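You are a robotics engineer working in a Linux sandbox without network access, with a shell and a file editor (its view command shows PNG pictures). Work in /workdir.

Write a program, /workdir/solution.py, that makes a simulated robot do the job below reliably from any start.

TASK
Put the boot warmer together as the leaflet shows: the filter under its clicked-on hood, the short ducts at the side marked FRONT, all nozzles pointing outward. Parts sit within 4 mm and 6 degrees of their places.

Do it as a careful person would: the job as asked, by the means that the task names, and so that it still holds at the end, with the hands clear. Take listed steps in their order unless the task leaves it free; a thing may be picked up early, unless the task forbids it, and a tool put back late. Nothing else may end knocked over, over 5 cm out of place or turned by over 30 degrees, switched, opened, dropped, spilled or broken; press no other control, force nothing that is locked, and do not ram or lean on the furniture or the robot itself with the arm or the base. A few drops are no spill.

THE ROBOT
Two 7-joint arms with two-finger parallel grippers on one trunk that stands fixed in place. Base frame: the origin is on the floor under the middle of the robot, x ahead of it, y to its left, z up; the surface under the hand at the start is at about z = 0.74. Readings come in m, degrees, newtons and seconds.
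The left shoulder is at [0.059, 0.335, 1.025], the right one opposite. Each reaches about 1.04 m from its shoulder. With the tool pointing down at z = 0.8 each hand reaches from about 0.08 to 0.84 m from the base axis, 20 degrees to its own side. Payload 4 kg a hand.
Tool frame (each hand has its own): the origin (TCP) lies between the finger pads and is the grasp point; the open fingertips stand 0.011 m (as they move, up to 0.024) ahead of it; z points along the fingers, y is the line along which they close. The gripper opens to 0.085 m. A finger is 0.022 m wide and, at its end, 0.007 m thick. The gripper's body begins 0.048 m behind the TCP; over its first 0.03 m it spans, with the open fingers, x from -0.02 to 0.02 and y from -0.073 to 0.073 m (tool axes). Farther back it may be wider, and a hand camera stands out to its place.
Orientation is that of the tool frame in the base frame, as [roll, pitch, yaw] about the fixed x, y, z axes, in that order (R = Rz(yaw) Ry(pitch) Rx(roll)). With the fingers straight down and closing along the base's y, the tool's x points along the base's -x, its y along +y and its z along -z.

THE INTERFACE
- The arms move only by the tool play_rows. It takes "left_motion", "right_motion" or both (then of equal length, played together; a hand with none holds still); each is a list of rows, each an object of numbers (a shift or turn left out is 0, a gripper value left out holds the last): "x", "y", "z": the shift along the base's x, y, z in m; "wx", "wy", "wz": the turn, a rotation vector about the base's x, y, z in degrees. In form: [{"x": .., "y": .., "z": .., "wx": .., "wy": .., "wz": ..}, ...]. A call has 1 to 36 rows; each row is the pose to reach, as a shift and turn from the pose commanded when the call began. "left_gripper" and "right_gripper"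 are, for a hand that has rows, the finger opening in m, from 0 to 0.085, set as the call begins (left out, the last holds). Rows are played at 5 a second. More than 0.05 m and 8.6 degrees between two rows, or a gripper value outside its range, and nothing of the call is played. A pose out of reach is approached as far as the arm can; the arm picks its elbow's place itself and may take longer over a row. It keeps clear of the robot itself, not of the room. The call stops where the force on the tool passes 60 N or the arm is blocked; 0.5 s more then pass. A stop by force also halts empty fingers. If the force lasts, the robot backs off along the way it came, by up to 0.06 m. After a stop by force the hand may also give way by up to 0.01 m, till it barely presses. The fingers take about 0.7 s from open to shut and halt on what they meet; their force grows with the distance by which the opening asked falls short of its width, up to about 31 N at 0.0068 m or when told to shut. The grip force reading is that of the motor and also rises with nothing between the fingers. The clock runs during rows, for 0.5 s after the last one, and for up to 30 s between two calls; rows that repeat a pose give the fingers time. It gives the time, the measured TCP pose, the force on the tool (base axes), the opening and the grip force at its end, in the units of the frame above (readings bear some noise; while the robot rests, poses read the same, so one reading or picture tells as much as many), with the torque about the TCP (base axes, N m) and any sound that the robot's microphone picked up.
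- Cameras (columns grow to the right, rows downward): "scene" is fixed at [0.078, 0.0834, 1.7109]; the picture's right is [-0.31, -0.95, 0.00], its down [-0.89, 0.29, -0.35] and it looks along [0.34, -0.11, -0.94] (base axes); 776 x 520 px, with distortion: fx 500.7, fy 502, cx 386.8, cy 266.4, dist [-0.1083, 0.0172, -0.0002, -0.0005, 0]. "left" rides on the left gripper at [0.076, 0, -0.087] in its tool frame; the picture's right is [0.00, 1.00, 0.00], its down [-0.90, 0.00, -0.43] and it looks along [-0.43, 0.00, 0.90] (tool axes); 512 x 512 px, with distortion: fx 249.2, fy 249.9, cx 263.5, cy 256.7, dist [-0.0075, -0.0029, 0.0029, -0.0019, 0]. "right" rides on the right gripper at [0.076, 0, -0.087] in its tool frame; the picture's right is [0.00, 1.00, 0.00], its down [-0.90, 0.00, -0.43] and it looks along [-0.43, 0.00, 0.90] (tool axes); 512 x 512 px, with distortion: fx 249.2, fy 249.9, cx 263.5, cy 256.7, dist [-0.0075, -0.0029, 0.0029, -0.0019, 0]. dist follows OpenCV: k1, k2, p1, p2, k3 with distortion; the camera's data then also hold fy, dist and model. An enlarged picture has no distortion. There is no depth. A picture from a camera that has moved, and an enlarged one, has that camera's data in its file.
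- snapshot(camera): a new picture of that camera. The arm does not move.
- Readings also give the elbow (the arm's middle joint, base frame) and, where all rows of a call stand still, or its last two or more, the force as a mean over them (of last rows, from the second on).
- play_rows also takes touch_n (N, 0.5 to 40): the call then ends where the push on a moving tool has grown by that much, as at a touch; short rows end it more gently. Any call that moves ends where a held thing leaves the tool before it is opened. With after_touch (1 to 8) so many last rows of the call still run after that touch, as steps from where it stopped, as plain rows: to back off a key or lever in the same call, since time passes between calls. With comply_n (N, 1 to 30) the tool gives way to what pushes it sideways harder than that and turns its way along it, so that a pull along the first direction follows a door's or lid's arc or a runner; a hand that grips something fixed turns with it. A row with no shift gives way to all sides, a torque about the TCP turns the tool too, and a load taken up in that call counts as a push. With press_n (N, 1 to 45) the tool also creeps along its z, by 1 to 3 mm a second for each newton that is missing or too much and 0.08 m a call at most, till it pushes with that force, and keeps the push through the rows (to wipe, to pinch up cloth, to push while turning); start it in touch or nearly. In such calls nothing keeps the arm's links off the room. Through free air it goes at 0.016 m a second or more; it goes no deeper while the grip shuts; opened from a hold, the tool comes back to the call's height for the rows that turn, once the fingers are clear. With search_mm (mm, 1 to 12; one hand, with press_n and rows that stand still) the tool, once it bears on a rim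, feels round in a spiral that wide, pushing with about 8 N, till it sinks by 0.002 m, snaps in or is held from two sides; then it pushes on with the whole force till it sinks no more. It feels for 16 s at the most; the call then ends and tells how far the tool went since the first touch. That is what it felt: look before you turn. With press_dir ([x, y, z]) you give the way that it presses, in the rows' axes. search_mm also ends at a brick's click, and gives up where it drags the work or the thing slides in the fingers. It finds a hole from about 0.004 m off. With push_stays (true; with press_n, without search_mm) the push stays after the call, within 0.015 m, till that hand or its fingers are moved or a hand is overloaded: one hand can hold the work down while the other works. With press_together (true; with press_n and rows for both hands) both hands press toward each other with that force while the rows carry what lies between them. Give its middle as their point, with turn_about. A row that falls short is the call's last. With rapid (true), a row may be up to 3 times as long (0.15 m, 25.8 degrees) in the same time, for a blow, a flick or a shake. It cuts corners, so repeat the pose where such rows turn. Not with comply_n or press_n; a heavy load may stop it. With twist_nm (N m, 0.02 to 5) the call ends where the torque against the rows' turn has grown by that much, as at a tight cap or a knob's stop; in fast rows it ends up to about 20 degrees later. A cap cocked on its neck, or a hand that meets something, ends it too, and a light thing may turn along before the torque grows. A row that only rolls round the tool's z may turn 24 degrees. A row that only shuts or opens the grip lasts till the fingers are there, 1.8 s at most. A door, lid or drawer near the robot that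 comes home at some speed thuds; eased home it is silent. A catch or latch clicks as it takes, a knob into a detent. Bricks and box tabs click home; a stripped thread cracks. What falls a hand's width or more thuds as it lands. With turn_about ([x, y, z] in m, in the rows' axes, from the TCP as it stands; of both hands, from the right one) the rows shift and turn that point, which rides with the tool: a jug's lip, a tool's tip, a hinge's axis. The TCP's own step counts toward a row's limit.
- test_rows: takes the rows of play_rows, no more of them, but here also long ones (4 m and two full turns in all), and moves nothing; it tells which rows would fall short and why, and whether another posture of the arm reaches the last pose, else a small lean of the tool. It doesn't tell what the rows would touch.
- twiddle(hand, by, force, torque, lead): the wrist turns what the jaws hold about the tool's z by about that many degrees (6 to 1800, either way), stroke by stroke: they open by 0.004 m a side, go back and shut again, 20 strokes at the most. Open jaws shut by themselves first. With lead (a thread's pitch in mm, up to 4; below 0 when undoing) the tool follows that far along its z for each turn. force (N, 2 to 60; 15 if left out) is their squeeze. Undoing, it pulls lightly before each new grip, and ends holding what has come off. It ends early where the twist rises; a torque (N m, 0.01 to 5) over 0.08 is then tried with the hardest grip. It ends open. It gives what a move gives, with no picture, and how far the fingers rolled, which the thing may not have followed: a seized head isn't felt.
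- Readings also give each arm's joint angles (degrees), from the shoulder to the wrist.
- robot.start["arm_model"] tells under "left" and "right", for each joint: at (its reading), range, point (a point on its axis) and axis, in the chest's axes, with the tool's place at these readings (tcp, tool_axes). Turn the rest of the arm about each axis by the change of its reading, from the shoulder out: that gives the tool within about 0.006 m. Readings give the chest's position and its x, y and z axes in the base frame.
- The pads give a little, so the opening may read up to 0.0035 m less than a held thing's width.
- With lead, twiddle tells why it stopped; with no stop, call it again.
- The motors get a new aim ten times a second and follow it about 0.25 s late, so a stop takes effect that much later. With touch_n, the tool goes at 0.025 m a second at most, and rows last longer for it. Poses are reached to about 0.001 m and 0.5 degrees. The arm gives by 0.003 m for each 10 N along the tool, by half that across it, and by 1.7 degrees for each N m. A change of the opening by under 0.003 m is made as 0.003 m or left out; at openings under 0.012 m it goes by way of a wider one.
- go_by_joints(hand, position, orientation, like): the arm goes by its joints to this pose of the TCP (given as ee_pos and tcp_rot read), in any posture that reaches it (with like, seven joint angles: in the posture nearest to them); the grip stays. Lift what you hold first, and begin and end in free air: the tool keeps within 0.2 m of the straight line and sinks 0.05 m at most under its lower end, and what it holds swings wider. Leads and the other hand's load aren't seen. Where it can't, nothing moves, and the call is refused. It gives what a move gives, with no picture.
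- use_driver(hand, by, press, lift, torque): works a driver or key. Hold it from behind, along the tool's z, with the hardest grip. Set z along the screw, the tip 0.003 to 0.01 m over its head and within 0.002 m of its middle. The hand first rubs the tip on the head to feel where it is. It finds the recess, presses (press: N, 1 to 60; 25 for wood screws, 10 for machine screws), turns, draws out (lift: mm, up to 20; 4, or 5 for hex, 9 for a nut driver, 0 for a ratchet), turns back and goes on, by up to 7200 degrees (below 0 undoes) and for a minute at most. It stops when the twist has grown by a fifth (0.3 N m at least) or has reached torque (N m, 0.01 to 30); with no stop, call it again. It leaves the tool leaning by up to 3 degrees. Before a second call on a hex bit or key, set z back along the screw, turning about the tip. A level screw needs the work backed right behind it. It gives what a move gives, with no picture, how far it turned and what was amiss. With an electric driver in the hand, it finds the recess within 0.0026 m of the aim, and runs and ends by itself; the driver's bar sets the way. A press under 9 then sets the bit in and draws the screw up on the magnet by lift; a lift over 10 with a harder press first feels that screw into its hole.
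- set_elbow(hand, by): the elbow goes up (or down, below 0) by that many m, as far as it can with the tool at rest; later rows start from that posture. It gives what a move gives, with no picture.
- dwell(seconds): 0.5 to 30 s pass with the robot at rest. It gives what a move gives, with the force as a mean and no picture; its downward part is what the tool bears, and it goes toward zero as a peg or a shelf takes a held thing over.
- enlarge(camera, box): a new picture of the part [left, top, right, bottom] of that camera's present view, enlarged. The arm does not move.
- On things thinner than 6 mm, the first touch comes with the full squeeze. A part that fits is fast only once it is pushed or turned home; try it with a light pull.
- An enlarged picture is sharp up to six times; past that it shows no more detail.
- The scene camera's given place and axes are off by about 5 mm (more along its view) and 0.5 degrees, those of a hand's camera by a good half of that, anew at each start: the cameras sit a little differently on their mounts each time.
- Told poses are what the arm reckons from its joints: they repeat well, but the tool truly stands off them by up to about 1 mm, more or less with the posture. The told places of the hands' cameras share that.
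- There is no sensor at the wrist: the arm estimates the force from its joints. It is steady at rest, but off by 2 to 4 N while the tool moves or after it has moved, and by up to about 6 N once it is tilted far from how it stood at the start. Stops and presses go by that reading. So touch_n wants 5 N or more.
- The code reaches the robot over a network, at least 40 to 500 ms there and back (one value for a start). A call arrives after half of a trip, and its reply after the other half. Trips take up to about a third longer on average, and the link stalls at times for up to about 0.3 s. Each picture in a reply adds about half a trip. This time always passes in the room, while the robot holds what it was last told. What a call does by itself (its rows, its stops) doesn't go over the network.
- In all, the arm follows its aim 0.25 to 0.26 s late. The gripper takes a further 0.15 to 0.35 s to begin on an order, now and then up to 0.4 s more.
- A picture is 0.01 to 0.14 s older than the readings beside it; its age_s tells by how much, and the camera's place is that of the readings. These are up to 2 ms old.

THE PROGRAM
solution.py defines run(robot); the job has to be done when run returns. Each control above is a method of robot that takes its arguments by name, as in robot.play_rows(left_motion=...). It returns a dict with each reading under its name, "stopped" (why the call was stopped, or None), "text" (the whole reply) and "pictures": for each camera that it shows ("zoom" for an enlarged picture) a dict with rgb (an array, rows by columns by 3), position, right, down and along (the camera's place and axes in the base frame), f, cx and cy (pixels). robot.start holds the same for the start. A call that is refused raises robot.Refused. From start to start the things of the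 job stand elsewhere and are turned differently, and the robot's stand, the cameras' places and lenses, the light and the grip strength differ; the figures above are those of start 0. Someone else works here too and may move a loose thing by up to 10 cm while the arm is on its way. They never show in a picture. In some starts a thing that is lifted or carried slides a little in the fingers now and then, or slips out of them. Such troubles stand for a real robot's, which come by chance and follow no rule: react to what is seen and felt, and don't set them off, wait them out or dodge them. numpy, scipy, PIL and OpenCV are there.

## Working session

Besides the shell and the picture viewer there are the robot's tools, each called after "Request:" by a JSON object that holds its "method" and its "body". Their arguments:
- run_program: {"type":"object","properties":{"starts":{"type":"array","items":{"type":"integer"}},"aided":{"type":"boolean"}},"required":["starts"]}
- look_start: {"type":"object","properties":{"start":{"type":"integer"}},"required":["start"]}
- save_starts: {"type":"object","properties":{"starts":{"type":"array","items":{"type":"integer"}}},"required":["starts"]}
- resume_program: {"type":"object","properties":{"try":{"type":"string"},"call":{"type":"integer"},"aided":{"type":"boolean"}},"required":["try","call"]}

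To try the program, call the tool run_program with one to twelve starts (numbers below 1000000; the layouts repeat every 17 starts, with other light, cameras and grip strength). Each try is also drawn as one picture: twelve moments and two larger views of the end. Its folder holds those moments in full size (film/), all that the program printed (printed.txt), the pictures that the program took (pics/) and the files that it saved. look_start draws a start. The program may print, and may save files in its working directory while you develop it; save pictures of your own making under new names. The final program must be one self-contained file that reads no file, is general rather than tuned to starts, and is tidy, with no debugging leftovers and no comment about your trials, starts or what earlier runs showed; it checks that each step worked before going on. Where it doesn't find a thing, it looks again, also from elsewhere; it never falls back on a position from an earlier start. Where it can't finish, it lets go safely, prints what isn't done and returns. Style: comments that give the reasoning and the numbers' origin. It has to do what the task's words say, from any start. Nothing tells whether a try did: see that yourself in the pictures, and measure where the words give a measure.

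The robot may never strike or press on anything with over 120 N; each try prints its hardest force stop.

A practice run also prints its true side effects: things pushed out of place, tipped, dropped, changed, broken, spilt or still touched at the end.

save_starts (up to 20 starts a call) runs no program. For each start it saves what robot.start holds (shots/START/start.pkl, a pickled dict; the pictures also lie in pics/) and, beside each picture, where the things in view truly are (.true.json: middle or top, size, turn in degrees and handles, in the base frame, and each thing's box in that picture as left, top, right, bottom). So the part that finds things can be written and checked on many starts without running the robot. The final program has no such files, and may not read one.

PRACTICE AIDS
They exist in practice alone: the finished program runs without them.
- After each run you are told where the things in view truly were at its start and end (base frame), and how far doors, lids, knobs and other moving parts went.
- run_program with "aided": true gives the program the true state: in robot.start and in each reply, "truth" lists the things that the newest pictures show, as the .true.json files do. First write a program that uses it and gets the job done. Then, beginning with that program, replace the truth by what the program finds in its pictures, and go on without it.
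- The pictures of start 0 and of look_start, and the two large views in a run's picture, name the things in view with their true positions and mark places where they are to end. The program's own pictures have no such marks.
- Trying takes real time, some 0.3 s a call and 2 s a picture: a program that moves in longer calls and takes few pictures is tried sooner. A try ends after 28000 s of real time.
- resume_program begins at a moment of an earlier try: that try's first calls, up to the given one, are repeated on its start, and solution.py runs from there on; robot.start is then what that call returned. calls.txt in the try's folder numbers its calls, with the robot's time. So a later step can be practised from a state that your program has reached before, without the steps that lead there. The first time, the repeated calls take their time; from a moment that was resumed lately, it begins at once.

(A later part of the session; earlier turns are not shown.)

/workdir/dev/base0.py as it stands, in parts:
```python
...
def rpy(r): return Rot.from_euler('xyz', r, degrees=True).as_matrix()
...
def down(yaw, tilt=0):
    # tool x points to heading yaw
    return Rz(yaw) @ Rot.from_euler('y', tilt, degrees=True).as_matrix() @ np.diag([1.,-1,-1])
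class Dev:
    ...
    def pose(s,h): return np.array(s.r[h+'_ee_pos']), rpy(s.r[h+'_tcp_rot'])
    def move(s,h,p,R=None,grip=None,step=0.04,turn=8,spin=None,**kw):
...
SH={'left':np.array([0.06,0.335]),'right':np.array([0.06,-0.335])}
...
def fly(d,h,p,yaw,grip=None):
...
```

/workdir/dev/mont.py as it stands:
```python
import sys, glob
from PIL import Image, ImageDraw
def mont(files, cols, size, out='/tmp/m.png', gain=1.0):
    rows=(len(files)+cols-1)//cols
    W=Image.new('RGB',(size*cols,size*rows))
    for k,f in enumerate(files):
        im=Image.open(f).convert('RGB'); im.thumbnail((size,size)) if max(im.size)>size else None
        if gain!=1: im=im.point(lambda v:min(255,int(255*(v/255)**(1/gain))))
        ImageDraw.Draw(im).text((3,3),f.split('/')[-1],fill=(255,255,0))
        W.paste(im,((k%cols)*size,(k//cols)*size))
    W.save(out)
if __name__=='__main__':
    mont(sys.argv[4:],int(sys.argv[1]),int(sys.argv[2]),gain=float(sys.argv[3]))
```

Request:
{"method": "run_program", "body": {"starts": [2], "aided": true}}

```text
start 2: the program ran to its end; ended at 144 s after 79 calls; force stops 0; side effects: none; picture: runs/006_start2/film.png
truly, at the start (base frame, m): boot warmer base middle [0.528, 0.06, 0.768], turned -99.0 degrees; long air duct middle [0.617, 0.21, 0.8], turned -116.0 degrees; orange nozzle middle [0.532, 0.23, 0.784], turned -99.0 degrees; long air duct middle [0.628, -0.099, 0.8], turned -110.0 degrees; orange nozzle middle [0.475, -0.092, 0.784], turned -86.0 degrees; short air duct middle [0.599, 0.31, 0.773], turned -116.0 degrees; orange nozzle middle [0.443, 0.238, 0.784], turned -78.0 degrees; short air duct middle [0.535, -0.157, 0.773], turned -53.0 degrees; orange nozzle middle [0.441, -0.228, 0.784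], turned 110.0 degrees; charcoal filter middle [0.392, 0.115, 0.765], turned 131.0 degrees; filter hood middle [0.379, 0.005, 0.75], turned 18.0 degrees; boot warmer leaflet middle [0.787, 0.105, 0.873], turned -95.0 degrees; silver stud middle [0.359, -0.335, 0.762], turned -90.0 degrees; red heel stud middle [0.359, -0.38, 0.765], turned -90.0 degrees; short stud block middle [0.359, -0.38, 0.749], turned -90.0 degrees; yellow toe cleat middle [0.359, -0.425, 0.762], turned -90.0 degrees
truly, at the end (base frame, m): boot warmer base middle [0.526, 0.06, 0.768], turned -99.0 degrees; long air duct middle [0.617, 0.21, 0.8], turned -116.0 degrees; orange nozzle middle [0.532, 0.23, 0.784], turned -99.0 degrees; long air duct middle [0.628, -0.099, 0.8], turned -110.0 degrees; orange nozzle middle [0.475, -0.092, 0.784], turned -86.0 degrees; short air duct middle [0.599, 0.31, 0.773], turned -116.0 degrees; orange nozzle middle [0.443, 0.238, 0.784], turned -78.0 degrees; short air duct middle [0.535, -0.157, 0.773], turned -53.0 degrees; orange nozzle middle [0.441, -0.228, 0.784], turned 110.0 degrees; filter hood middle [0.526, 0.06, 0.807], turned 81.0 degrees; boot warmer leaflet middle [0.787, 0.105, 0.873], turned -95.0 degrees; red heel stud middle [0.359, -0.38, 0.765], turned -90.0 degrees; silver stud middle [0.359, -0.335, 0.762], turned -90.0 degrees; yellow toe cleat middle [0.359, -0.425, 0.762], turned -90.0 degrees; short stud block middle [0.359, -0.38, 0.749], turned -90.0 degrees; silver stud middle [0.359, -0.542, 0.762], turned -90.0 degrees
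 0.014 32.5 120.8 stopped in row 2 (left hand): the force on the tool changed by as much as was asked; the commanded pose now lies on the row's line, as far along as the tool got ["stopped in row 2 (left hand): the force on the tool changed by as much as was asked; the commanded pose now lies on the row's line, as far along as the tool got"]
search 64.2 [0.5261, 0.0609, 0.8228] [-179.2, 0.0, 169.3] F [-3.0, 0.0, 7.5] gap 0.014 32.6 122.6 None ['the left tool went since the first touch: [-0.0027, 0.0011, -0.0002]']
open 65.9 [0.526, 0.0609, 0.8228] [-179.2, 0.0, 169.4] F [-2.0, -0.3, -0.7] gap 0.0288 0.1 122.6 None []
   truth [([0.526, 0.06, 0.787], 80.0, 0, [0.762, 0.812]), ([0.379, 0.005, 0.75], 18.0, 0, [0.74, 0.761])]
at 82.3 [0.3786, 0.0048, 0.768] [-179.9, -0.1, 108.4] F [-1.8, -0.7, -0.5] gap 0.0467 0.0 -154.6 None []
shut 83.8 [0.3795, 0.0047, 0.7695] [-179.8, 0.3, 107.8] F [-1.7, -0.8, -0.3] gap 0.0248 33.3 -153.9 None []
up 85.9 [0.3782, 0.0052, 1.0201] [179.9, 0.0, 107.8] F [-1.5, -0.6, -0.6] gap 0.0248 32.6 -153.8 None []
touch 124.3 [0.5284, 0.0597, 0.8266] [-180.0, -0.2, 170.8] F [-1.4, -0.2, 0.7] gap 0.0248 33.3 122.9 stopped in row 1 (left hand): the force on the tool changed by as much as was asked; the commanded pose now lies on the row's line, as far along as the tool got ["stopped in row 1 (left hand): the force on the tool changed by as much as was asked; the commanded pose now lies on the row's line, as far along as the tool got"]
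   truth [([0.528, 0.059, 0.808], 81.0, 0, [0.797, 0.818])]
press 6 126.5 [0.5285, 0.0593, 0.8265] [180.0, 0.0, 170.8] F [-1.0, 0.2, 5.2] gap 0.0248 32.3 122.7 None []
[]
press 10 128.3 [0.5284, 0.059, 0.8253] [180.0, 0.0, 170.7] F [-2.8, -0.2, 8.5] gap 0.0248 32.3 122.8 None []
[]
press 15 130.2 [0.5284, 0.0589, 0.8252] [-179.9, 0.2, 170.7] F [-1.9, 0.2, 13.6] gap 0.0248 33.2 122.7 None []
[]
press 20 132.1 [0.5284, 0.0589, 0.8251] [180.0, 0.2, 170.8] F [-3.5, 2.8, 20.5] gap 0.0248 33.1 122.7 None []
[]
press 30 134.0 [0.5284, 0.0589, 0.8251] [180.0, 0.2, 170.8] F [-5.5, 4.4, 29.3] gap 0.0248 32.9 122.7 None []
[]
press 40 135.9 [0.5295, 0.0585, 0.8198] [-179.9, 0.4, 170.8] F [-6.1, 5.1, 34.5] gap 0.0248 32.9 122.3 None []
[]
   truth [([0.529, 0.058, 0.806], 81.0, 0, [0.796, 0.817])]
pull 137.6 [0.5296, 0.0585, 0.8198] [-179.9, 0.3, 170.8] F [-4.3, 4.7, 29.5] gap 0.0248 32.7 122.5 None []
   truth [([0.529, 0.058, 0.806], 81.0, 0, [0.796, 0.817])]
   truth [([0.526, 0.06, 0.807], 81.0, 0, [0.796, 0.817])]
```

```bash
cd /workdir; cat runs/006_start2/printed.txt | cut -c1-210; python3 dev/mont.py 4 384 1.6 runs/006_start2/pics/*zoom.png
```

```text
step [0, -0.1, 0] 0 {} [-0.2 -0.5 -0.6] [179.9, -0.2, 179.8] 3.9
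step [0, 0, 0] 0 {} [-0.2 -0.1 -0.2] [-179.9, -0.1, 179.8] 4.9
step [0, 0, 0] 0 {} [-0.2 -0.1 -0.3] [-179.9, -0.1, 179.8] 6.4
step [0.0, 0, -0.06] 0 {} [-0.1  0.  -0.6] [-179.9, -0.2, 179.8] 7.5
step [0, 0, 0] 0 {} [0.1 0.2 0.2] [-179.9, -0.1, 179.8] 8.6
step [0, 0, 0] 0 {} [0.1 0.2 0.2] [-179.9, -0.1, 179.8] 10.0
step [-0.1, 0, 0] 0 {} [-0.4  0.3  0.1] [180.0, 0.2, 179.8] 11.3
step [0, 0, 0] 0 {} [-0.   0.  -0.3] [-179.9, -0.1, 179.8] 12.4
step [0, 0, 0] 0 {} [-0.   0.1 -0.2] [-179.9, -0.1, 179.8] 13.9
step [0, 0, -0.03] 0 {} [ 0.1  0.  -0.6] [-179.9, -0.2, 179.8] 15.2
step [0, 0, 0] 0 {} [-0.2 -0.2 -0.1] [-179.9, -0.1, 179.8] 16.2
step [0, 0, 0] 0 {} [-0.3 -0.3 -0.2] [-179.9, -0.1, 179.8] 17.7
step [0.0005, 0, 0] 1 {} [ 0.4 -0.2 -0.3] [-179.9, -0.1, 179.8] 18.8
step [0.0005, 0, 0] 1 {} [-0.1 -0.1 -0.3] [-179.9, -0.1, 179.8] 19.9
step [0.001, 0, 0] 1 {} [-0.2 -0.4 -0.2] [-179.9, -0.1, 179.8] 21.0
step [-0.001, 0, 0] 1 {} [-0.2 -0.5 -0.2] [-179.9, -0.1, 179.8] 22.0
step [0, 0.001, 0] 1 {} [-0.2 -0.3  0. ] [-179.9, -0.1, 179.8] 23.1
step [0, -0.001, 0] 1 {} [-0.3 -0.3 -0.3] [-179.9, -0.1, 179.8] 24.2
step [0, 0, 0.04] 0 {} [ 0.3 -0.4  0.3] [-179.8, 0.0, 179.8] 25.1
step [0, 0, -0.02] 0 {'touch_n': 6} [-0.2 -0.2 -0.2] [-179.9, -0.2, 179.8] 26.6
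step [0, 0, -0.02] 2 {'touch_n': 6} [-0.4  0.  -0.2] [-179.9, -0.1, 179.8] 28.4
at 35.5 [0.3919, 0.1154, 0.801] [-179.9, 0.1, -139.2] F [-0.4, 0.4, -0.1] gap 0.0364 0.1 61.7 None []
shut 36.9 [0.3918, 0.1154, 0.8011] [-179.9, 0.1, -139.2] F [-0.4, 0.3, 0.0] gap 0.014 32.5 61.7 None []
up 38.8 [0.3925, 0.115, 1.0205] [-179.9, 0.0, -138.8] F [-0.2, -0.5, -0.8] gap 0.014 32.9 80.4 None []
over 43.5 [0.5277, 0.0609, 0.8679] [-179.9, -0.3, 171.3] F [-1.4, 0.3, -1.0] gap 0.014 33.4 122.2 None []
touch 46.9 [0.5288, 0.0599, 0.8229] [-179.9, -0.2, 170.8] F [-0.9, 1.6, 1.3] gap 0.014 32.5 120.8 stopped in row 2 (left hand): the force on the tool changed by as much as was asked; the commanded pose now lies
search 64.2 [0.5261, 0.0609, 0.8228] [-179.2, 0.0, 169.3] F [-3.0, 0.0, 7.5] gap 0.014 32.6 122.6 None ['the left tool went since the first touch: [-0.0027, 0.0011, -0.0002]']
open 65.9 [0.526, 0.0609, 0.8228] [-179.2, 0.0, 169.4] F [-2.0, -0.3, -0.7] gap 0.0288 0.1 122.6 None []
   truth [([0.526, 0.06, 0.787], 80.0, 0, [0.762, 0.812]), ([0.379, 0.005, 0.75], 18.0, 0, [0.74, 0.761])]
at 82.3 [0.3786, 0.0048, 0.768] [-179.9, -0.1, 108.4] F [-1.8, -0.7, -0.5] gap 0.0467 0.0 -154.6 None []
shut 83.8 [0.3795, 0.0047, 0.7695] [-179.8, 0.3, 107.8] F [-1.7, -0.8, -0.3] gap 0.0248 33.3 -153.9 None []
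up 85.9 [0.3782, 0.0052, 1.0201] [179.9, 0.0, 107.8] F [-1.5, -0.6, -0.6] gap 0.0248 32.6 -153.8 None []
touch 124.3 [0.5284, 0.0597, 0.8266] [-180.0, -0.2, 170.8] F [-1.4, -0.2, 0.7] gap 0.0248 33.3 122.9 stopped in row 1 (left hand): the force on the tool changed by as much as was asked; the commanded pose now l
   truth [([0.528, 0.059, 0.808], 81.0, 0, [0.797, 0.818])]
press 6 126.5 [0.5285, 0.0593, 0.8265] [180.0, 0.0, 170.8] F [-1.0, 0.2, 5.2] gap 0.0248 32.3 122.7 None []
[]
press 10 128.3 [0.5284, 0.059, 0.8253] [180.0, 0.0, 170.7] F [-2.8, -0.2, 8.5] gap 0.0248 32.3 122.8 None []
[]
press 15 130.2 [0.5284, 0.0589, 0.8252] [-179.9, 0.2, 170.7] F [-1.9, 0.2, 13.6] gap 0.0248 33.2 122.7 None []
[]
press 20 132.1 [0.5284, 0.0589, 0.8251] [180.0, 0.2, 170.8] F [-3.5, 2.8, 20.5] gap 0.0248 33.1 122.7 None []
[]
press 30 134.0 [0.5284, 0.0589, 0.8251] [180.0, 0.2, 170.8] F [-5.5, 4.4, 29.3] gap 0.0248 32.9 122.7 None []
[]
press 40 135.9 [0.5295, 0.0585, 0.8198] [-179.9, 0.4, 170.8] F [-6.1, 5.1, 34.5] gap 0.0248 32.9 122.3 None []
[]
   truth [([0.529, 0.058, 0.806], 81.0, 0, [0.796, 0.817])]
pull 137.6 [0.5296, 0.0585, 0.8198] [-179.9, 0.3, 170.8] F [-4.3, 4.7, 29.5] gap 0.0248 32.7 122.5 None []
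   truth [([0.529, 0.058, 0.806], 81.0, 0, [0.796, 0.817])]
   truth [([0.526, 0.06, 0.807], 81.0, 0, [0.796, 0.817])]
```

View /tmp/m.png

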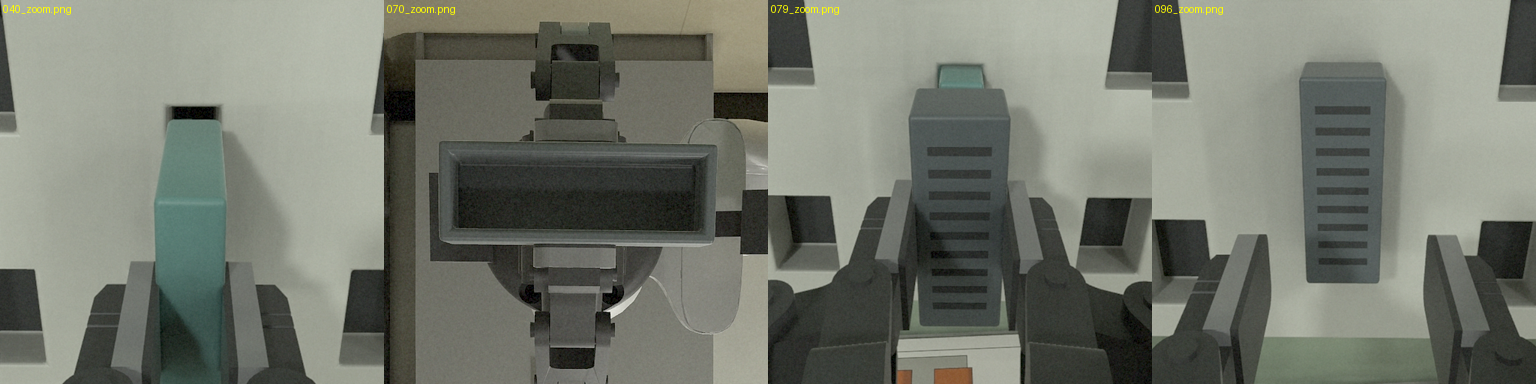

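```bash
cd /workdir; sed -n '62,70p' runs/006_start2/calls.txt; cat dev/base0.py > solution.py; cat >> solution.py <<'EOF'
def run(robot):
    d=Dev(robot); h='left'
    def sh(tag):
        r=d.r; print(tag,r['t'],r['left_ee_pos'],r['left_contact_force'],[l for l in r['text'].split('\n') if l.split(':')[0] not in r or 'ound' in l or 'lick' in l], [ (k,r[k]) for k in r if not k.startswith(('left','right','chest')) and k not in ('text','t','truth','pictures')])
    def pull():
        d.r=robot.dwell(seconds=0.5); sh('rest')
        for k in range(3):
            d.r=robot.play_rows(left_motion=[dict(z=0.001)]*4); sh('pull')
        r=robot.snapshot(camera='scene'); print([(t['name'],t['centre'],t['tilt'],t['foot_top_z']) for t in r['truth'] if 'hood' in t['name'] or 'base' in t['name']])
        d.r=robot.play_rows(left_motion=[dict(z=-0.003)]*3); sh('back')
    sh('start')
    pull()
    for f in (8,12,25):
        d.r=robot.play_rows(left_motion=[{}]*6,press_n=f); sh('press %d'%f)
        pull()
EOF
```

```text
62 121.8 s snapshot
63 122.1 s enlarge
64 124.3 s play_rows
65 124.5 s snapshot
66 126.5 s play_rows
67 128.3 s play_rows
68 130.2 s play_rows
69 132.1 s play_rows
70 134.0 s play_rows
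```

Request:
{"method": "resume_program", "body": {"try": "006_start2", "call": 64, "aided": true}}

```text
start 2: the program ran to its end; ended at 159 s after 27 calls; force stops 0; side effects: warmer hood is still touched; picture: runs/007_start2/film.png
truly, at the start (base frame, m): boot warmer base middle [0.528, 0.06, 0.768], turned -99.0 degrees; long air duct middle [0.617, 0.21, 0.8], turned -116.0 degrees; orange nozzle middle [0.532, 0.23, 0.784], turned -99.0 degrees; long air duct middle [0.628, -0.099, 0.8], turned -110.0 degrees; orange nozzle middle [0.475, -0.092, 0.784], turned -86.0 degrees; short air duct middle [0.599, 0.31, 0.773], turned -116.0 degrees; orange nozzle middle [0.443, 0.238, 0.784], turned -78.0 degrees; short air duct middle [0.535, -0.157, 0.773], turned -53.0 degrees; orange nozzle middle [0.441, -0.228, 0.784], turned 110.0 degrees; charcoal filter middle [0.392, 0.115, 0.765], turned 131.0 degrees; filter hood middle [0.379, 0.005, 0.75], turned 18.0 degrees; boot warmer leaflet middle [0.787, 0.105, 0.873], turned -95.0 degrees; silver stud middle [0.359, -0.335, 0.762], turned -90.0 degrees; red heel stud middle [0.359, -0.38, 0.765], turned -90.0 degrees; short stud block middle [0.359, -0.38, 0.749], turned -90.0 degrees; yellow toe cleat middle [0.359, -0.425, 0.762], turned -90.0 degrees
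truly, at the end (base frame, m): boot warmer base middle [0.526, 0.06, 0.768], turned -99.0 degrees; long air duct middle [0.617, 0.21, 0.8], turned -116.0 degrees; orange nozzle middle [0.532, 0.23, 0.784], turned -99.0 degrees; long air duct middle [0.628, -0.099, 0.8], turned -110.0 degrees; orange nozzle middle [0.475, -0.092, 0.784], turned -86.0 degrees; short air duct middle [0.599, 0.31, 0.773], turned -116.0 degrees; orange nozzle middle [0.443, 0.238, 0.784], turned -78.0 degrees; short air duct middle [0.535, -0.157, 0.773], turned -53.0 degrees; orange nozzle middle [0.441, -0.228, 0.784], turned 110.0 degrees; charcoal filter middle [0.527, 0.06, 0.787], turned 81.0 degrees; filter hood middle [0.526, 0.06, 0.807], turned 81.0 degrees; boot warmer leaflet middle [0.787, 0.105, 0.873], turned -95.0 degrees; red heel stud middle [0.359, -0.38, 0.765], turned -90.0 degrees; silver stud middle [0.359, -0.335, 0.762], turned -90.0 degrees; yellow toe cleat middle [0.359, -0.425, 0.762], turned -90.0 degrees; short stud block middle [0.359, -0.38, 0.749], turned -90.0 degrees
76, 0.8163, 0.0001], [0.0, -0.0001, 1.0]], 'slides': [False, False, False, False, False, False, False], 'tcp': [0.4377, -0.1409, 0.0723], 'tool_axes': [[-1.0, -0.0003, 0.0], [-0.0003, 1.0, 0.0001], [0.0, 0.0001, -1.0]]}})]
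rest 125.5 [0.5283, 0.0596, 0.8265] [-1.4, -0.1, 0.5] [] [('stopped', None)]
pull 127.0 [0.5288, 0.06, 0.8277] [-1.3, -0.2, -0.7] [] [('stopped', None)]
pull 128.4 [0.5285, 0.0598, 0.8285] [-1.5, 0.2, -0.7] [] [('stopped', None)]
pull 129.9 [0.5286, 0.0598, 0.8295] [-1.3, 0.2, -0.7] [] [('stopped', None)]
[('boot warmer base', [0.526, 0.06, 0.768], 0, [0.74, 0.796]), ('filter hood', [0.528, 0.059, 0.811], 0, [0.8, 0.821])]
back 131.5 [0.5284, 0.0598, 0.8267] [-2.0, 0.2, 0.3] [] [('stopped', None)]
press 8 133.3 [0.5288, 0.0593, 0.8263] [-3.4, 1.5, 7.2] [] [('stopped', None)]
rest 134.5 [0.5285, 0.0591, 0.8254] [-3.7, -0.4, 6.2] [] [('stopped', None)]
pull 136.0 [0.5284, 0.0598, 0.8253] [-2.1, -0.7, 3.8] [] [('stopped', None)]
pull 137.5 [0.5266, 0.0604, 0.8253] [-6.5, 2.4, 3.7] [] [('stopped', None), ('heard', 'snap')]
pull 138.9 [0.5264, 0.0604, 0.8253] [-5.7, 1.9, 3.2] [] [('stopped', None)]
[('boot warmer base', [0.526, 0.06, 0.768], 0, [0.74, 0.796]), ('filter hood', [0.526, 0.06, 0.807], 0, [0.796, 0.817])]
back 140.5 [0.5264, 0.0604, 0.8253] [-6.6, 2.8, 6.4] [] [('stopped', None)]
press 12 142.3 [0.5264, 0.0604, 0.8253] [-7.6, 3.3, 10.1] [] [('stopped', None)]
rest 143.5 [0.5265, 0.0604, 0.8253] [-8.2, 4.7, 11.4] [] [('stopped', None)]
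pull 145.0 [0.5265, 0.0604, 0.8253] [-7.8, 3.8, 10.4] [] [('stopped', None)]
pull 146.5 [0.5265, 0.0604, 0.8253] [-6.7, 2.5, 6.3] [] [('stopped', None)]
pull 147.9 [0.5265, 0.0604, 0.8253] [-6.6, 3.0, 6.7] [] [('stopped', None)]
[('boot warmer base', [0.526, 0.06, 0.768], 0, [0.74, 0.796]), ('filter hood', [0.526, 0.06, 0.807], 0, [0.796, 0.817])]
back 149.5 [0.5265, 0.0604, 0.8253] [-7.8, 4.2, 10.7] [] [('stopped', None)]
press 25 151.4 [0.5265, 0.0603, 0.8253] [-8.9, 6.5, 24.0] [] [('stopped', None)]
rest 152.6 [0.5265, 0.0603, 0.8253] [-9.1, 6.6, 24.4] [] [('stopped', None)]
pull 154.0 [0.5265, 0.0603, 0.8253] [-10.7, 7.0, 23.1] [] [('stopped', None)]
pull 155.5 [0.5265, 0.0603, 0.8253] [-8.3, 6.0, 21.0] [] [('stopped', None)]
pull 157.1 [0.5265, 0.0604, 0.8253] [-9.8, 6.0, 19.5] [] [('stopped', None)]
[('boot warmer base', [0.526, 0.06, 0.768], 0, [0.74, 0.796]), ('filter hood', [0.526, 0.06, 0.807], 0, [0.796, 0.817])]
back 158.7 [0.5265, 0.0603, 0.8252] [-9.0, 6.6, 24.3] [] [('stopped', None)]
```

```bash
cd /workdir; cat runs/007*/printed.txt | cut -c1-250
```

```text
start 124.3 [0.5282, 0.0596, 0.8265] [-1.4, -0.2, 0.7] [] [('stopped', "stopped in row 1 (left hand): the force on the tool changed by as much as was asked; the commanded pose now lies on the row's line, as far along as the tool got"), ('stopped in r
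rest 125.5 [0.5283, 0.0596, 0.8265] [-1.4, -0.1, 0.5] [] [('stopped', None)]
pull 127.0 [0.5288, 0.06, 0.8277] [-1.3, -0.2, -0.7] [] [('stopped', None)]
pull 128.4 [0.5285, 0.0598, 0.8285] [-1.5, 0.2, -0.7] [] [('stopped', None)]
pull 129.9 [0.5286, 0.0598, 0.8295] [-1.3, 0.2, -0.7] [] [('stopped', None)]
[('boot warmer base', [0.526, 0.06, 0.768], 0, [0.74, 0.796]), ('filter hood', [0.528, 0.059, 0.811], 0, [0.8, 0.821])]
back 131.5 [0.5284, 0.0598, 0.8267] [-2.0, 0.2, 0.3] [] [('stopped', None)]
press 8 133.3 [0.5288, 0.0593, 0.8263] [-3.4, 1.5, 7.2] [] [('stopped', None)]
rest 134.5 [0.5285, 0.0591, 0.8254] [-3.7, -0.4, 6.2] [] [('stopped', None)]
pull 136.0 [0.5284, 0.0598, 0.8253] [-2.1, -0.7, 3.8] [] [('stopped', None)]
pull 137.5 [0.5266, 0.0604, 0.8253] [-6.5, 2.4, 3.7] [] [('stopped', None), ('heard', 'snap')]
pull 138.9 [0.5264, 0.0604, 0.8253] [-5.7, 1.9, 3.2] [] [('stopped', None)]
[('boot warmer base', [0.526, 0.06, 0.768], 0, [0.74, 0.796]), ('filter hood', [0.526, 0.06, 0.807], 0, [0.796, 0.817])]
back 140.5 [0.5264, 0.0604, 0.8253] [-6.6, 2.8, 6.4] [] [('stopped', None)]
press 12 142.3 [0.5264, 0.0604, 0.8253] [-7.6, 3.3, 10.1] [] [('stopped', None)]
rest 143.5 [0.5265, 0.0604, 0.8253] [-8.2, 4.7, 11.4] [] [('stopped', None)]
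pull 145.0 [0.5265, 0.0604, 0.8253] [-7.8, 3.8, 10.4] [] [('stopped', None)]
pull 146.5 [0.5265, 0.0604, 0.8253] [-6.7, 2.5, 6.3] [] [('stopped', None)]
pull 147.9 [0.5265, 0.0604, 0.8253] [-6.6, 3.0, 6.7] [] [('stopped', None)]
[('boot warmer base', [0.526, 0.06, 0.768], 0, [0.74, 0.796]), ('filter hood', [0.526, 0.06, 0.807], 0, [0.796, 0.817])]
back 149.5 [0.5265, 0.0604, 0.8253] [-7.8, 4.2, 10.7] [] [('stopped', None)]
press 25 151.4 [0.5265, 0.0603, 0.8253] [-8.9, 6.5, 24.0] [] [('stopped', None)]
rest 152.6 [0.5265, 0.0603, 0.8253] [-9.1, 6.6, 24.4] [] [('stopped', None)]
pull 154.0 [0.5265, 0.0603, 0.8253] [-10.7, 7.0, 23.1] [] [('stopped', None)]
pull 155.5 [0.5265, 0.0603, 0.8253] [-8.3, 6.0, 21.0] [] [('stopped', None)]
pull 157.1 [0.5265, 0.0604, 0.8253] [-9.8, 6.0, 19.5] [] [('stopped', None)]
[('boot warmer base', [0.526, 0.06, 0.768], 0, [0.74, 0.796]), ('filter hood', [0.526, 0.06, 0.807], 0, [0.796, 0.817])]
back 158.7 [0.5265, 0.0603, 0.8252] [-9.0, 6.6, 24.3] [] [('stopped', None)]
```

```bash
cd /workdir; cat dev/base0.py > solution.py; cat >> solution.py <<'EOF'
def run(robot):
    d=Dev(robot); out=[]; truth={}
    def shot(cam,box,tag):
        r=robot.enlarge(camera=cam,box=box)
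        out.append(dict(tag=tag,cam=cam,pic=r['pictures']['zoom'],r={k:v for k,v in d.r.items() if k not in('pictures','truth','text','arm_model')},truth=r.get('truth')))
    def box(pic,pts,pad=0):
        v=np.array(pts)-pic['position']; z=v@pic['along']
        u=pic['cx']+pic['f']*(v@pic['right'])/z; w=pic['cy']+pic['f']*(v@pic['down'])/z
        H,W=pic['rgb'].shape[:2]
        return [int(max(0,u.min())),int(max(0,w.min())),int(min(W,u.max())),int(min(H,w.max()))]
    def campic(h):
        p0=np.array(robot.start[h+'_ee_pos']); R0=rpy(robot.start[h+'_tcp_rot']); p,R=d.pose(h); q=dict(robot.start['pictures'][h]); M=R@R0.T
        q['position']=p+M@(q['position']-p0)
        for k in('right','down','along'): q[k]=M@q[k]
        return q
    B=[t for t in robot.start['truth'] if t['name']=='boot warmer base'][0]; B=np.array(B['centre'][:2]+[0.796])
    park={'left':[0.28,0.52,1.12],'right':[0.28,-0.52,1.12]}
    for h,s in (('right',-1),('left',1)):
        fly(d,h,park[h],-90*s); 
    print(d.r['text'])
    shot('scene',box(robot.start['pictures']['scene'],[[x,y,0.78] for x in(0.2,0.9) for y in(-0.45,0.45)]),'scene')
    for h,s in (('right',-1),('left',1)):
        for p,yaw,tilt in (([0.38,0.24*s,1.05],180+25*s,0),([0.60,0.18*s,1.08],180+15*s,10)):
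            fly(d,h,p,yaw); d.move(h,p,down(yaw,tilt)); d.move(h,p,down(yaw,tilt)); print(h,p,d.r[h+'_ee_pos'],d.r[h+'_joint angles'],d.r[h+'_elbow'])
            shot(h,[0,0,512,512],'survey')
        v=B[:2]-SH[h]; dist=np.linalg.norm(v); v/=dist; a=np.degrees(np.arctan2(v[1],v[0]))
        for roll,z in ((120,1.04),(20,1.0),(-90,1.02)):
            yaw=a-roll*s; c=B[:2]-v*0.05; c=c+0.03*np.array([np.cos(np.radians(yaw)),np.sin(np.radians(yaw))])*-1
            e=c-SH[h]; c=SH[h]+e*min(1,0.63/np.linalg.norm(e))
            fly(d,h,[c[0],c[1],z],yaw); print(h,c,d.r[h+'_ee_pos'],d.r[h+'_joint angles'],d.r[h+'_elbow'])
            shot(h,box(campic(h),[B+[x,y,0] for x in(-.11,.11) for y in(-.11,.11)]),'cal')
        fly(d,h,park[h],-90*s); print('park',d.r[h+'_joint angles'],d.r[h+'_elbow'])
    pickle.dump(out,open('survey.pkl','wb'))
EOF
```

```text
(no output)
```

Request:
{"method": "run_program", "body": {"starts": [0,5], "aided": true}}

```text
start 0: the program ran to its end; ended at 64 s after 47 calls; force stops 0; side effects: none; picture: runs/008_start0/film.png
truly, at the start (base frame, m): boot warmer base middle [0.524, 0.057, 0.768], turned -173.0 degrees; long air duct middle [0.55, 0.181, 0.8], turned -88.0 degrees; orange nozzle middle [0.441, 0.187, 0.784], turned -84.0 degrees; long air duct middle [0.518, -0.12, 0.8], turned -124.0 degrees; orange nozzle middle [0.456, -0.111, 0.784], turned -176.0 degrees; short air duct middle [0.56, 0.283, 0.773], turned -102.0 degrees; orange nozzle middle [0.34, 0.197, 0.784], turned -67.0 degrees; short air duct middle [0.61, -0.128, 0.773], turned -94.0 degrees; orange nozzle middle [0.403, -0.194, 0.784], turned -104.0 degrees; charcoal filter middle [0.354, 0.127, 0.765], turned -59.0 degrees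; filter hood middle [0.365, -0.034, 0.75], turned -158.0 degrees; silver stud middle [0.359, -0.335, 0.762], turned -90.0 degrees; red heel stud middle [0.359, -0.38, 0.765], turned -90.0 degrees; short stud block middle [0.359, -0.38, 0.749], turned -90.0 degrees; yellow toe cleat middle [0.359, -0.425, 0.762], turned -90.0 degrees; boot warmer leaflet middle [0.788, 0.0, 0.873], turned -82.0 degrees
truly, at the end (base frame, m): boot warmer base middle [0.524, 0.057, 0.768], turned -173.0 degrees; long air duct middle [0.55, 0.181, 0.8], turned -88.0 degrees; orange nozzle middle [0.441, 0.187, 0.784], turned -84.0 degrees; long air duct middle [0.518, -0.12, 0.8], turned -124.0 degrees; orange nozzle middle [0.456, -0.111, 0.784], turned -176.0 degrees; short air duct middle [0.56, 0.283, 0.773], turned -102.0 degrees; orange nozzle middle [0.34, 0.197, 0.784], turned -67.0 degrees; short air duct middle [0.61, -0.128, 0.773], turned -94.0 degrees; orange nozzle middle [0.403, -0.194, 0.784], turned -104.0 degrees; charcoal filter middle [0.354, 0.127, 0.765], turned -59.0 degrees; filter hood middle [0.365, -0.034, 0.75], turned -158.0 degrees; silver stud middle [0.359, -0.542, 0.762], turned -90.0 degrees; yellow toe cleat middle [0.359, -0.425, 0.762], turned -90.0 degrees; red heel stud middle [0.359, -0.38, 0.765], turned -90.0 degrees; long stud block middle [0.359, -0.61, 0.749], turned -90.0 degrees; short stud block middle [0.359, -0.38, 0.749], turned -90.0 degrees
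t: 7.9
left_ee_pos: [0.28, 0.5194, 1.1198]
left_tcp_rot: [179.9, -0.1, -90.1]
left_contact_force: [1.6, -1.5, -1.1]
left_ft_torque: [0.27, 0.16, 0.02]
left_finger_gap: 0.0852
left_finger_force: 0.0
left_joint angles: [-53.0, -2.9, -11.3, 95.6, -0.5, 87.3, 131.8]
left_elbow: [0.042, 0.3162, 1.445]
right_ee_pos: [0.2804, -0.5197, 1.1199]
right_tcp_rot: [179.8, 0.2, 90.0]
right_contact_force: [-0.2, 1.7, -2.2]
right_ft_torque: [-0.18, -0.2, 0.14]
right_finger_gap: 0.0852
right_finger_force: 0.0
right_joint angles: [-39.7, -3.4, 1.2, 96.2, 0.1, 86.9, 130.9]
right_elbow: [0.0371, -0.3179, 1.4451]
left joints allow a turn about the tool's z of: [40.0, -300.0]
chest position: [-0.0001, -0.0001, 1.0248]
chest axes: [[1.0, 0.0, 0.0], [0.0, 1.0, 0.0], [0.0, 0.0, 1.0]]
right [0.38, -0.24, 1.05] [0.3798, -0.24, 1.05] [-8.9, 5.5, -26.6, 100.8, 2.4, 74.6, 136.4] [0.0961, -0.342, 1.4439]
right [0.6, -0.18, 1.08] [0.5996, -0.179, 1.08] [3.1, 31.4, -29.5, 62.4, 21.6, 82.5, 135.9] [0.277, -0.3241, 1.3849]
right [0.51403073 0.01456636] [0.514, 0.014, 1.0403] [24.7, 40.2, -29.3, 53.7, 18.7, 89.9, 112.2] [0.307, -0.2232, 1.3479]
right [ 0.47089289 -0.00129848] [0.4708, -0.0012, 0.9998] [33.8, 31.9, -8.3, 71.9, 4.4, 76.3, 18.2] [0.2468, -0.2109, 1.3819]
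right [0.46644517 0.04764899] [0.4673, 0.0483, 1.0199] [51.4, 35.6, 17.6, 62.1, -10.4, 83.6, -85.3] [0.2181, -0.1412, 1.366]
park [50.6, -20.6, 65.9, 97.4, 19.2, 91.6, 104.2] [-0.0241, -0.4461, 1.4209]
left [0.38, 0.24, 1.05] [0.3804, 0.2399, 1.0492] [-24.4, 7.1, -44.6, 100.6, 5.3, 74.2, 133.3] [0.0999, 0.3559, 1.4431]
left [0.6, 0.18, 1.08] [0.5997, 0.179, 1.0797] [-1.5, 33.4, -39.9, 62.4, 28.2, 84.0, 131.7] [0.2882, 0.343, 1.378]
left [0.5073292  0.09727511] [0.5084, 0.0979, 1.04] [5.8, 32.5, -39.0, 70.3, 19.8, 83.7, 108.8] [0.2821, 0.3141, 1.382]
left [0.46219992 0.10598804] [0.4621, 0.1061, 0.9999] [17.6, 23.9, -16.6, 86.0, 6.8, 70.9, 15.7] [0.2231, 0.2842, 1.4098]
left [0.46569049 0.05696303] [0.4656, 0.0571, 1.0202] [38.2, 25.9, 6.8, 77.8, -2.8, 76.7, -90.2] [0.2078, 0.2201, 1.403]
park [37.7, -13.5, 63.5, 97.6, 12.1, 88.7, 114.7] [-0.0081, 0.394, 1.435]

start 5: the program ran to its end; ended at 67 s after 47 calls; force stops 0; side effects: none; picture: runs/008_start5/film.png
truly, at the start (base frame, m): boot warmer base middle [0.64, 0.091, 0.768], turned -44.0 degrees; long air duct middle [0.595, 0.26, 0.8], turned -25.0 degrees; orange nozzle middle [0.404, 0.039, 0.784], turned -55.0 degrees; long air duct middle [0.806, -0.019, 0.8], turned -89.0 degrees; orange nozzle middle [0.648, -0.146, 0.784], turned -34.0 degrees; short air duct middle [0.421, 0.189, 0.773], turned -66.0 degrees; orange nozzle middle [0.344, 0.138, 0.784], turned -15.0 degrees; short air duct middle [0.87, -0.094, 0.773], turned 141.0 degrees; orange nozzle middle [0.743, -0.194, 0.784], turned -36.0 degrees; charcoal filter middle [0.496, -0.062, 0.765], turned 98.0 degrees; filter hood middle [0.55, -0.137, 0.75], turned -4.0 degrees; boot warmer leaflet middle [0.871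, 0.156, 0.873], turned -45.0 degrees
truly, at the end (base frame, m): boot warmer base middle [0.64, 0.091, 0.768], turned -44.0 degrees; long air duct middle [0.595, 0.26, 0.8], turned -25.0 degrees; orange nozzle middle [0.404, 0.039, 0.784], turned -55.0 degrees; long air duct middle [0.806, -0.019, 0.8], turned -89.0 degrees; orange nozzle middle [0.648, -0.146, 0.784], turned -34.0 degrees; short air duct middle [0.421, 0.189, 0.773], turned -66.0 degrees; orange nozzle middle [0.344, 0.138, 0.784], turned -15.0 degrees; short air duct middle [0.87, -0.094, 0.773], turned 141.0 degrees; orange nozzle middle [0.743, -0.194, 0.784], turned -36.0 degrees; charcoal filter middle [0.496, -0.062, 0.765], turned 98.0 degrees; filter hood middle [0.55, -0.137, 0.75], turned -4.0 degrees
t: 8.1
left_ee_pos: [0.2806, 0.5196, 1.12]
left_tcp_rot: [179.8, -0.2, -89.8]
left_contact_force: [1.4, 0.0, 0.1]
left_ft_torque: [-0.07, 0.23, 0.08]
left_finger_gap: 0.0853
left_finger_force: 0.0
left_joint angles: [-47.5, -2.8, -6.1, 95.6, -0.3, 87.4, 131.2]
left_elbow: [0.0409, 0.318, 1.445]
right_ee_pos: [0.2798, -0.5197, 1.1193]
right_tcp_rot: [179.9, 0.1, 90.1]
right_contact_force: [-0.3, -0.3, -0.4]
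right_ft_torque: [0.06, -0.14, 0.11]
right_finger_gap: 0.0853
right_finger_force: 0.0
right_joint angles: [-42.8, -3.3, -1.6, 96.2, 0.0, 86.9, 131.3]
right_elbow: [0.0389, -0.3181, 1.4451]
left joints allow a turn about the tool's z of: [40.0, -300.0]
chest position: [0.0001, 0.0001, 1.0247]
chest axes: [[1.0, 0.0, 0.0], [0.0, 1.0, 0.0], [0.0, 0.0, 1.0]]
right [0.38, -0.24, 1.05] [0.3802, -0.2406, 1.0499] [-11.5, 5.4, -29.5, 101.0, 2.9, 74.1, 136.4] [0.0939, -0.343, 1.444]
right [0.6, -0.18, 1.08] [0.6, -0.1803, 1.079] [2.5, 31.7, -31.3, 62.6, 23.4, 82.6, 134.4] [0.278, -0.3271, 1.3839]
right [0.58153368 0.01841566] [0.5806, 0.0194, 1.0387] [26.8, 50.9, -28.0, 32.0, 21.9, 99.9, 114.9] [0.3529, -0.189, 1.292]
right [0.57365653 0.02976975] [0.5736, 0.0291, 1.0006] [31.1, 48.7, -11.3, 40.8, 8.2, 91.2, 18.3] [0.3331, -0.172, 1.3028]
right [0.55055682 0.06028977] [0.55, 0.0604, 1.02] [41.2, 48.2, 8.9, 37.5, -6.6, 94.8, -89.5] [0.3, -0.1269, 1.3051]
park [21.9, -8.6, 54.3, 97.5, 7.2, 87.4, 121.5] [0.009, -0.3588, 1.4418]
left [0.38, 0.24, 1.05] [0.3796, 0.2393, 1.0491] [-15.3, 5.9, -33.9, 100.9, 3.3, 74.2, 135.4] [0.0971, 0.3471, 1.4441]
left [0.6, 0.18, 1.08] [0.6002, 0.1794, 1.0809] [0.8, 32.5, -34.8, 61.9, 25.1, 83.6, 133.5] [0.2829, 0.333, 1.382]
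left [0.61781321 0.12851994] [0.6173, 0.1287, 1.04] [8.9, 44.2, -29.7, 46.2, 20.2, 93.3, 113.0] [0.3489, 0.2909, 1.3289]
left [0.57190604 0.13077802] [0.572, 0.1313, 1.0] [16.5, 35.4, -8.9, 66.0, 5.4, 79.0, 17.9] [0.294, 0.2659, 1.368]
left [0.58227907 0.08273599] [0.5827, 0.0825, 1.0199] [31.9, 39.1, 15.4, 55.5, -9.9, 86.5, -86.2] [0.2889, 0.194, 1.3502]
park [13.8, -6.6, 48.9, 96.9, 5.0, 87.7, 124.5] [0.0189, 0.348, 1.443]
```

```bash
cd /workdir; ls runs; grep -v '^\(left_\|right_\|chest\)' runs/*9_start5/printed.txt | cut -c1-200; python3 dev/mont.py 4 400 1.3 runs/*9_start5/pics/*zoom.png
```

```text
002_start2
003_start2
004_start2
005_start2
006_start2
007_start2
008_start0
008_start5grep: runs/*9_start5/printed.txt: No such file or directory
Traceback (most recent call last):
  File "/workdir/dev/mont.py", line 13, in <module>
    mont(sys.argv[4:],int(sys.argv[1]),int(sys.argv[2]),gain=float(sys.argv[3]))
    ~~~~^^^^^^^^^^^^^^^^^^^^^^^^^^^^^^^^^^^^^^^^^^^^^^^^^^^^^^^^^^^^^^^^^^^^^^^^
  File "/workdir/dev/mont.py", line 7, in mont
    im=Image.open(f).convert('RGB'); im.thumbnail((size,size)) if max(im.size)>size else None
       ~~~~~~~~~~^^^
FileNotFoundError: [Errno 2] No such file or directory: 'runs/*9_start5/pics/*zoom.png'
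```

View /tmp/m.png

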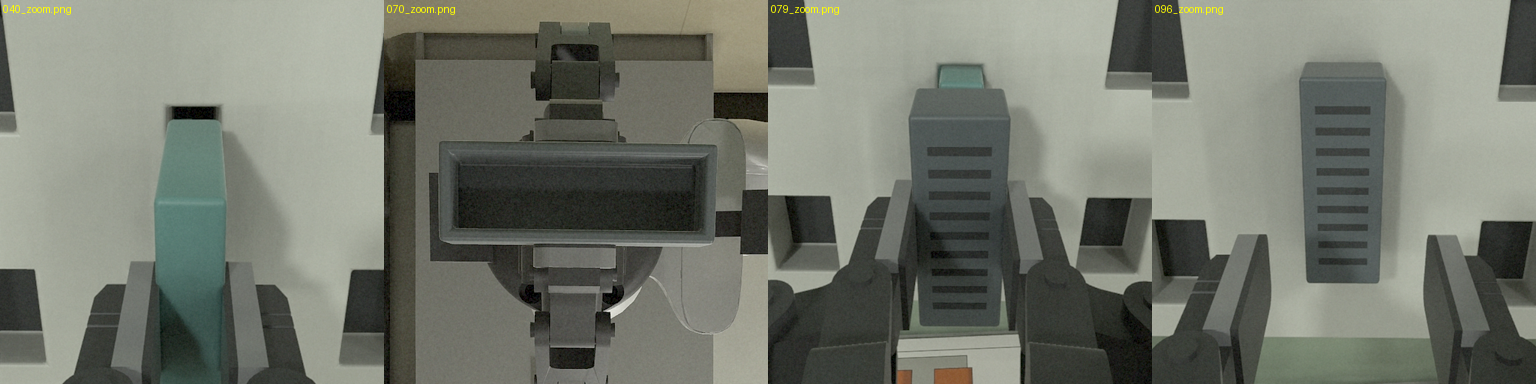

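```bash
cd /workdir; python3 dev/mont.py 4 380 1.3 runs/008_start5/pics/*zoom.png; sed -i 's/^    print(d.r\[.text.\])$//; s/; print(h,p,d.r.*$//; s/; print(h,c,d.r.*$//; s/; print(.park.*$//' solution.py; grep -n print solution.py | cut -c1-80
```

```text
50:    r=d.r; print(tag,r['t'],r[h+'_ee_pos'],r[h+'_tcp_rot'],'F',r[h+'_contact_
52:    r=d.robot.snapshot(camera='scene'); print('   truth',[(t['centre'],t['yaw
```

View /tmp/m.png

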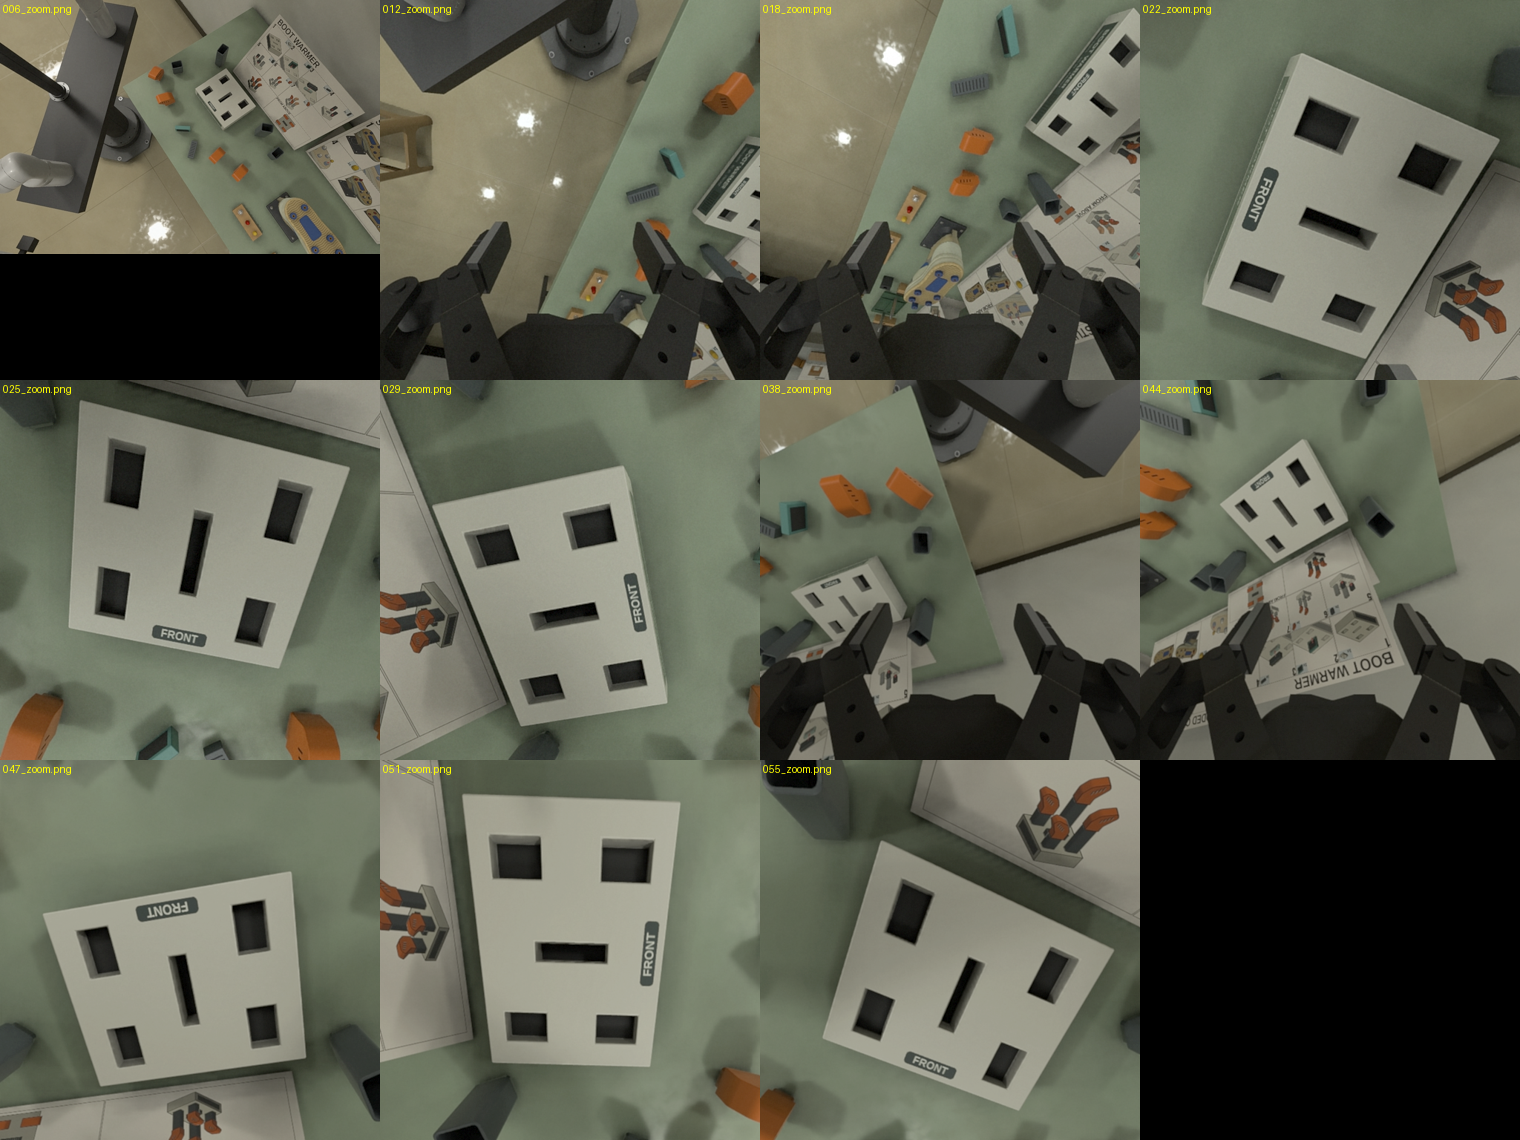

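```bash
cd /workdir; python3 - <<'EOF'
s=open('solution.py').read()
i=s.index("    for h,s in (('right',-1),('left',1)):\n        for p,yaw")
s=s[:i]+'''    for h,s in (('right',-1),('left',1)):
        for off,hd,tilt,z in (([-0.15,0.14],205,12,1.08),([-0.07,0.03],-10,0,1.06),([0.02,0.19],80,5,1.08)):
            c=B[:2]+np.array(off)*[1,s]; e=c-SH[h]; c=SH[h]+e*min(1,0.61/np.linalg.norm(e))
            p=[c[0],c[1],z]; yaw=hd*s
            fly(d,h,p,yaw); d.move(h,p,down(yaw,tilt)); d.r=robot.play_rows(**{h+'_motion':[{}]*2})
            shot(h,[0,0,512,512],'survey')
            shot(h,box(campic(h),[B+[x,y,0] for x in(-.11,.11) for y in(-.11,.11)]),'cal')
        fly(d,h,park[h],-90*s)
    pickle.dump(out,open('survey.pkl','wb'))
'''
open('solution.py','w').write(s)
EOF
cp solution.py dev/collect.py
```

```text
(no output)
```

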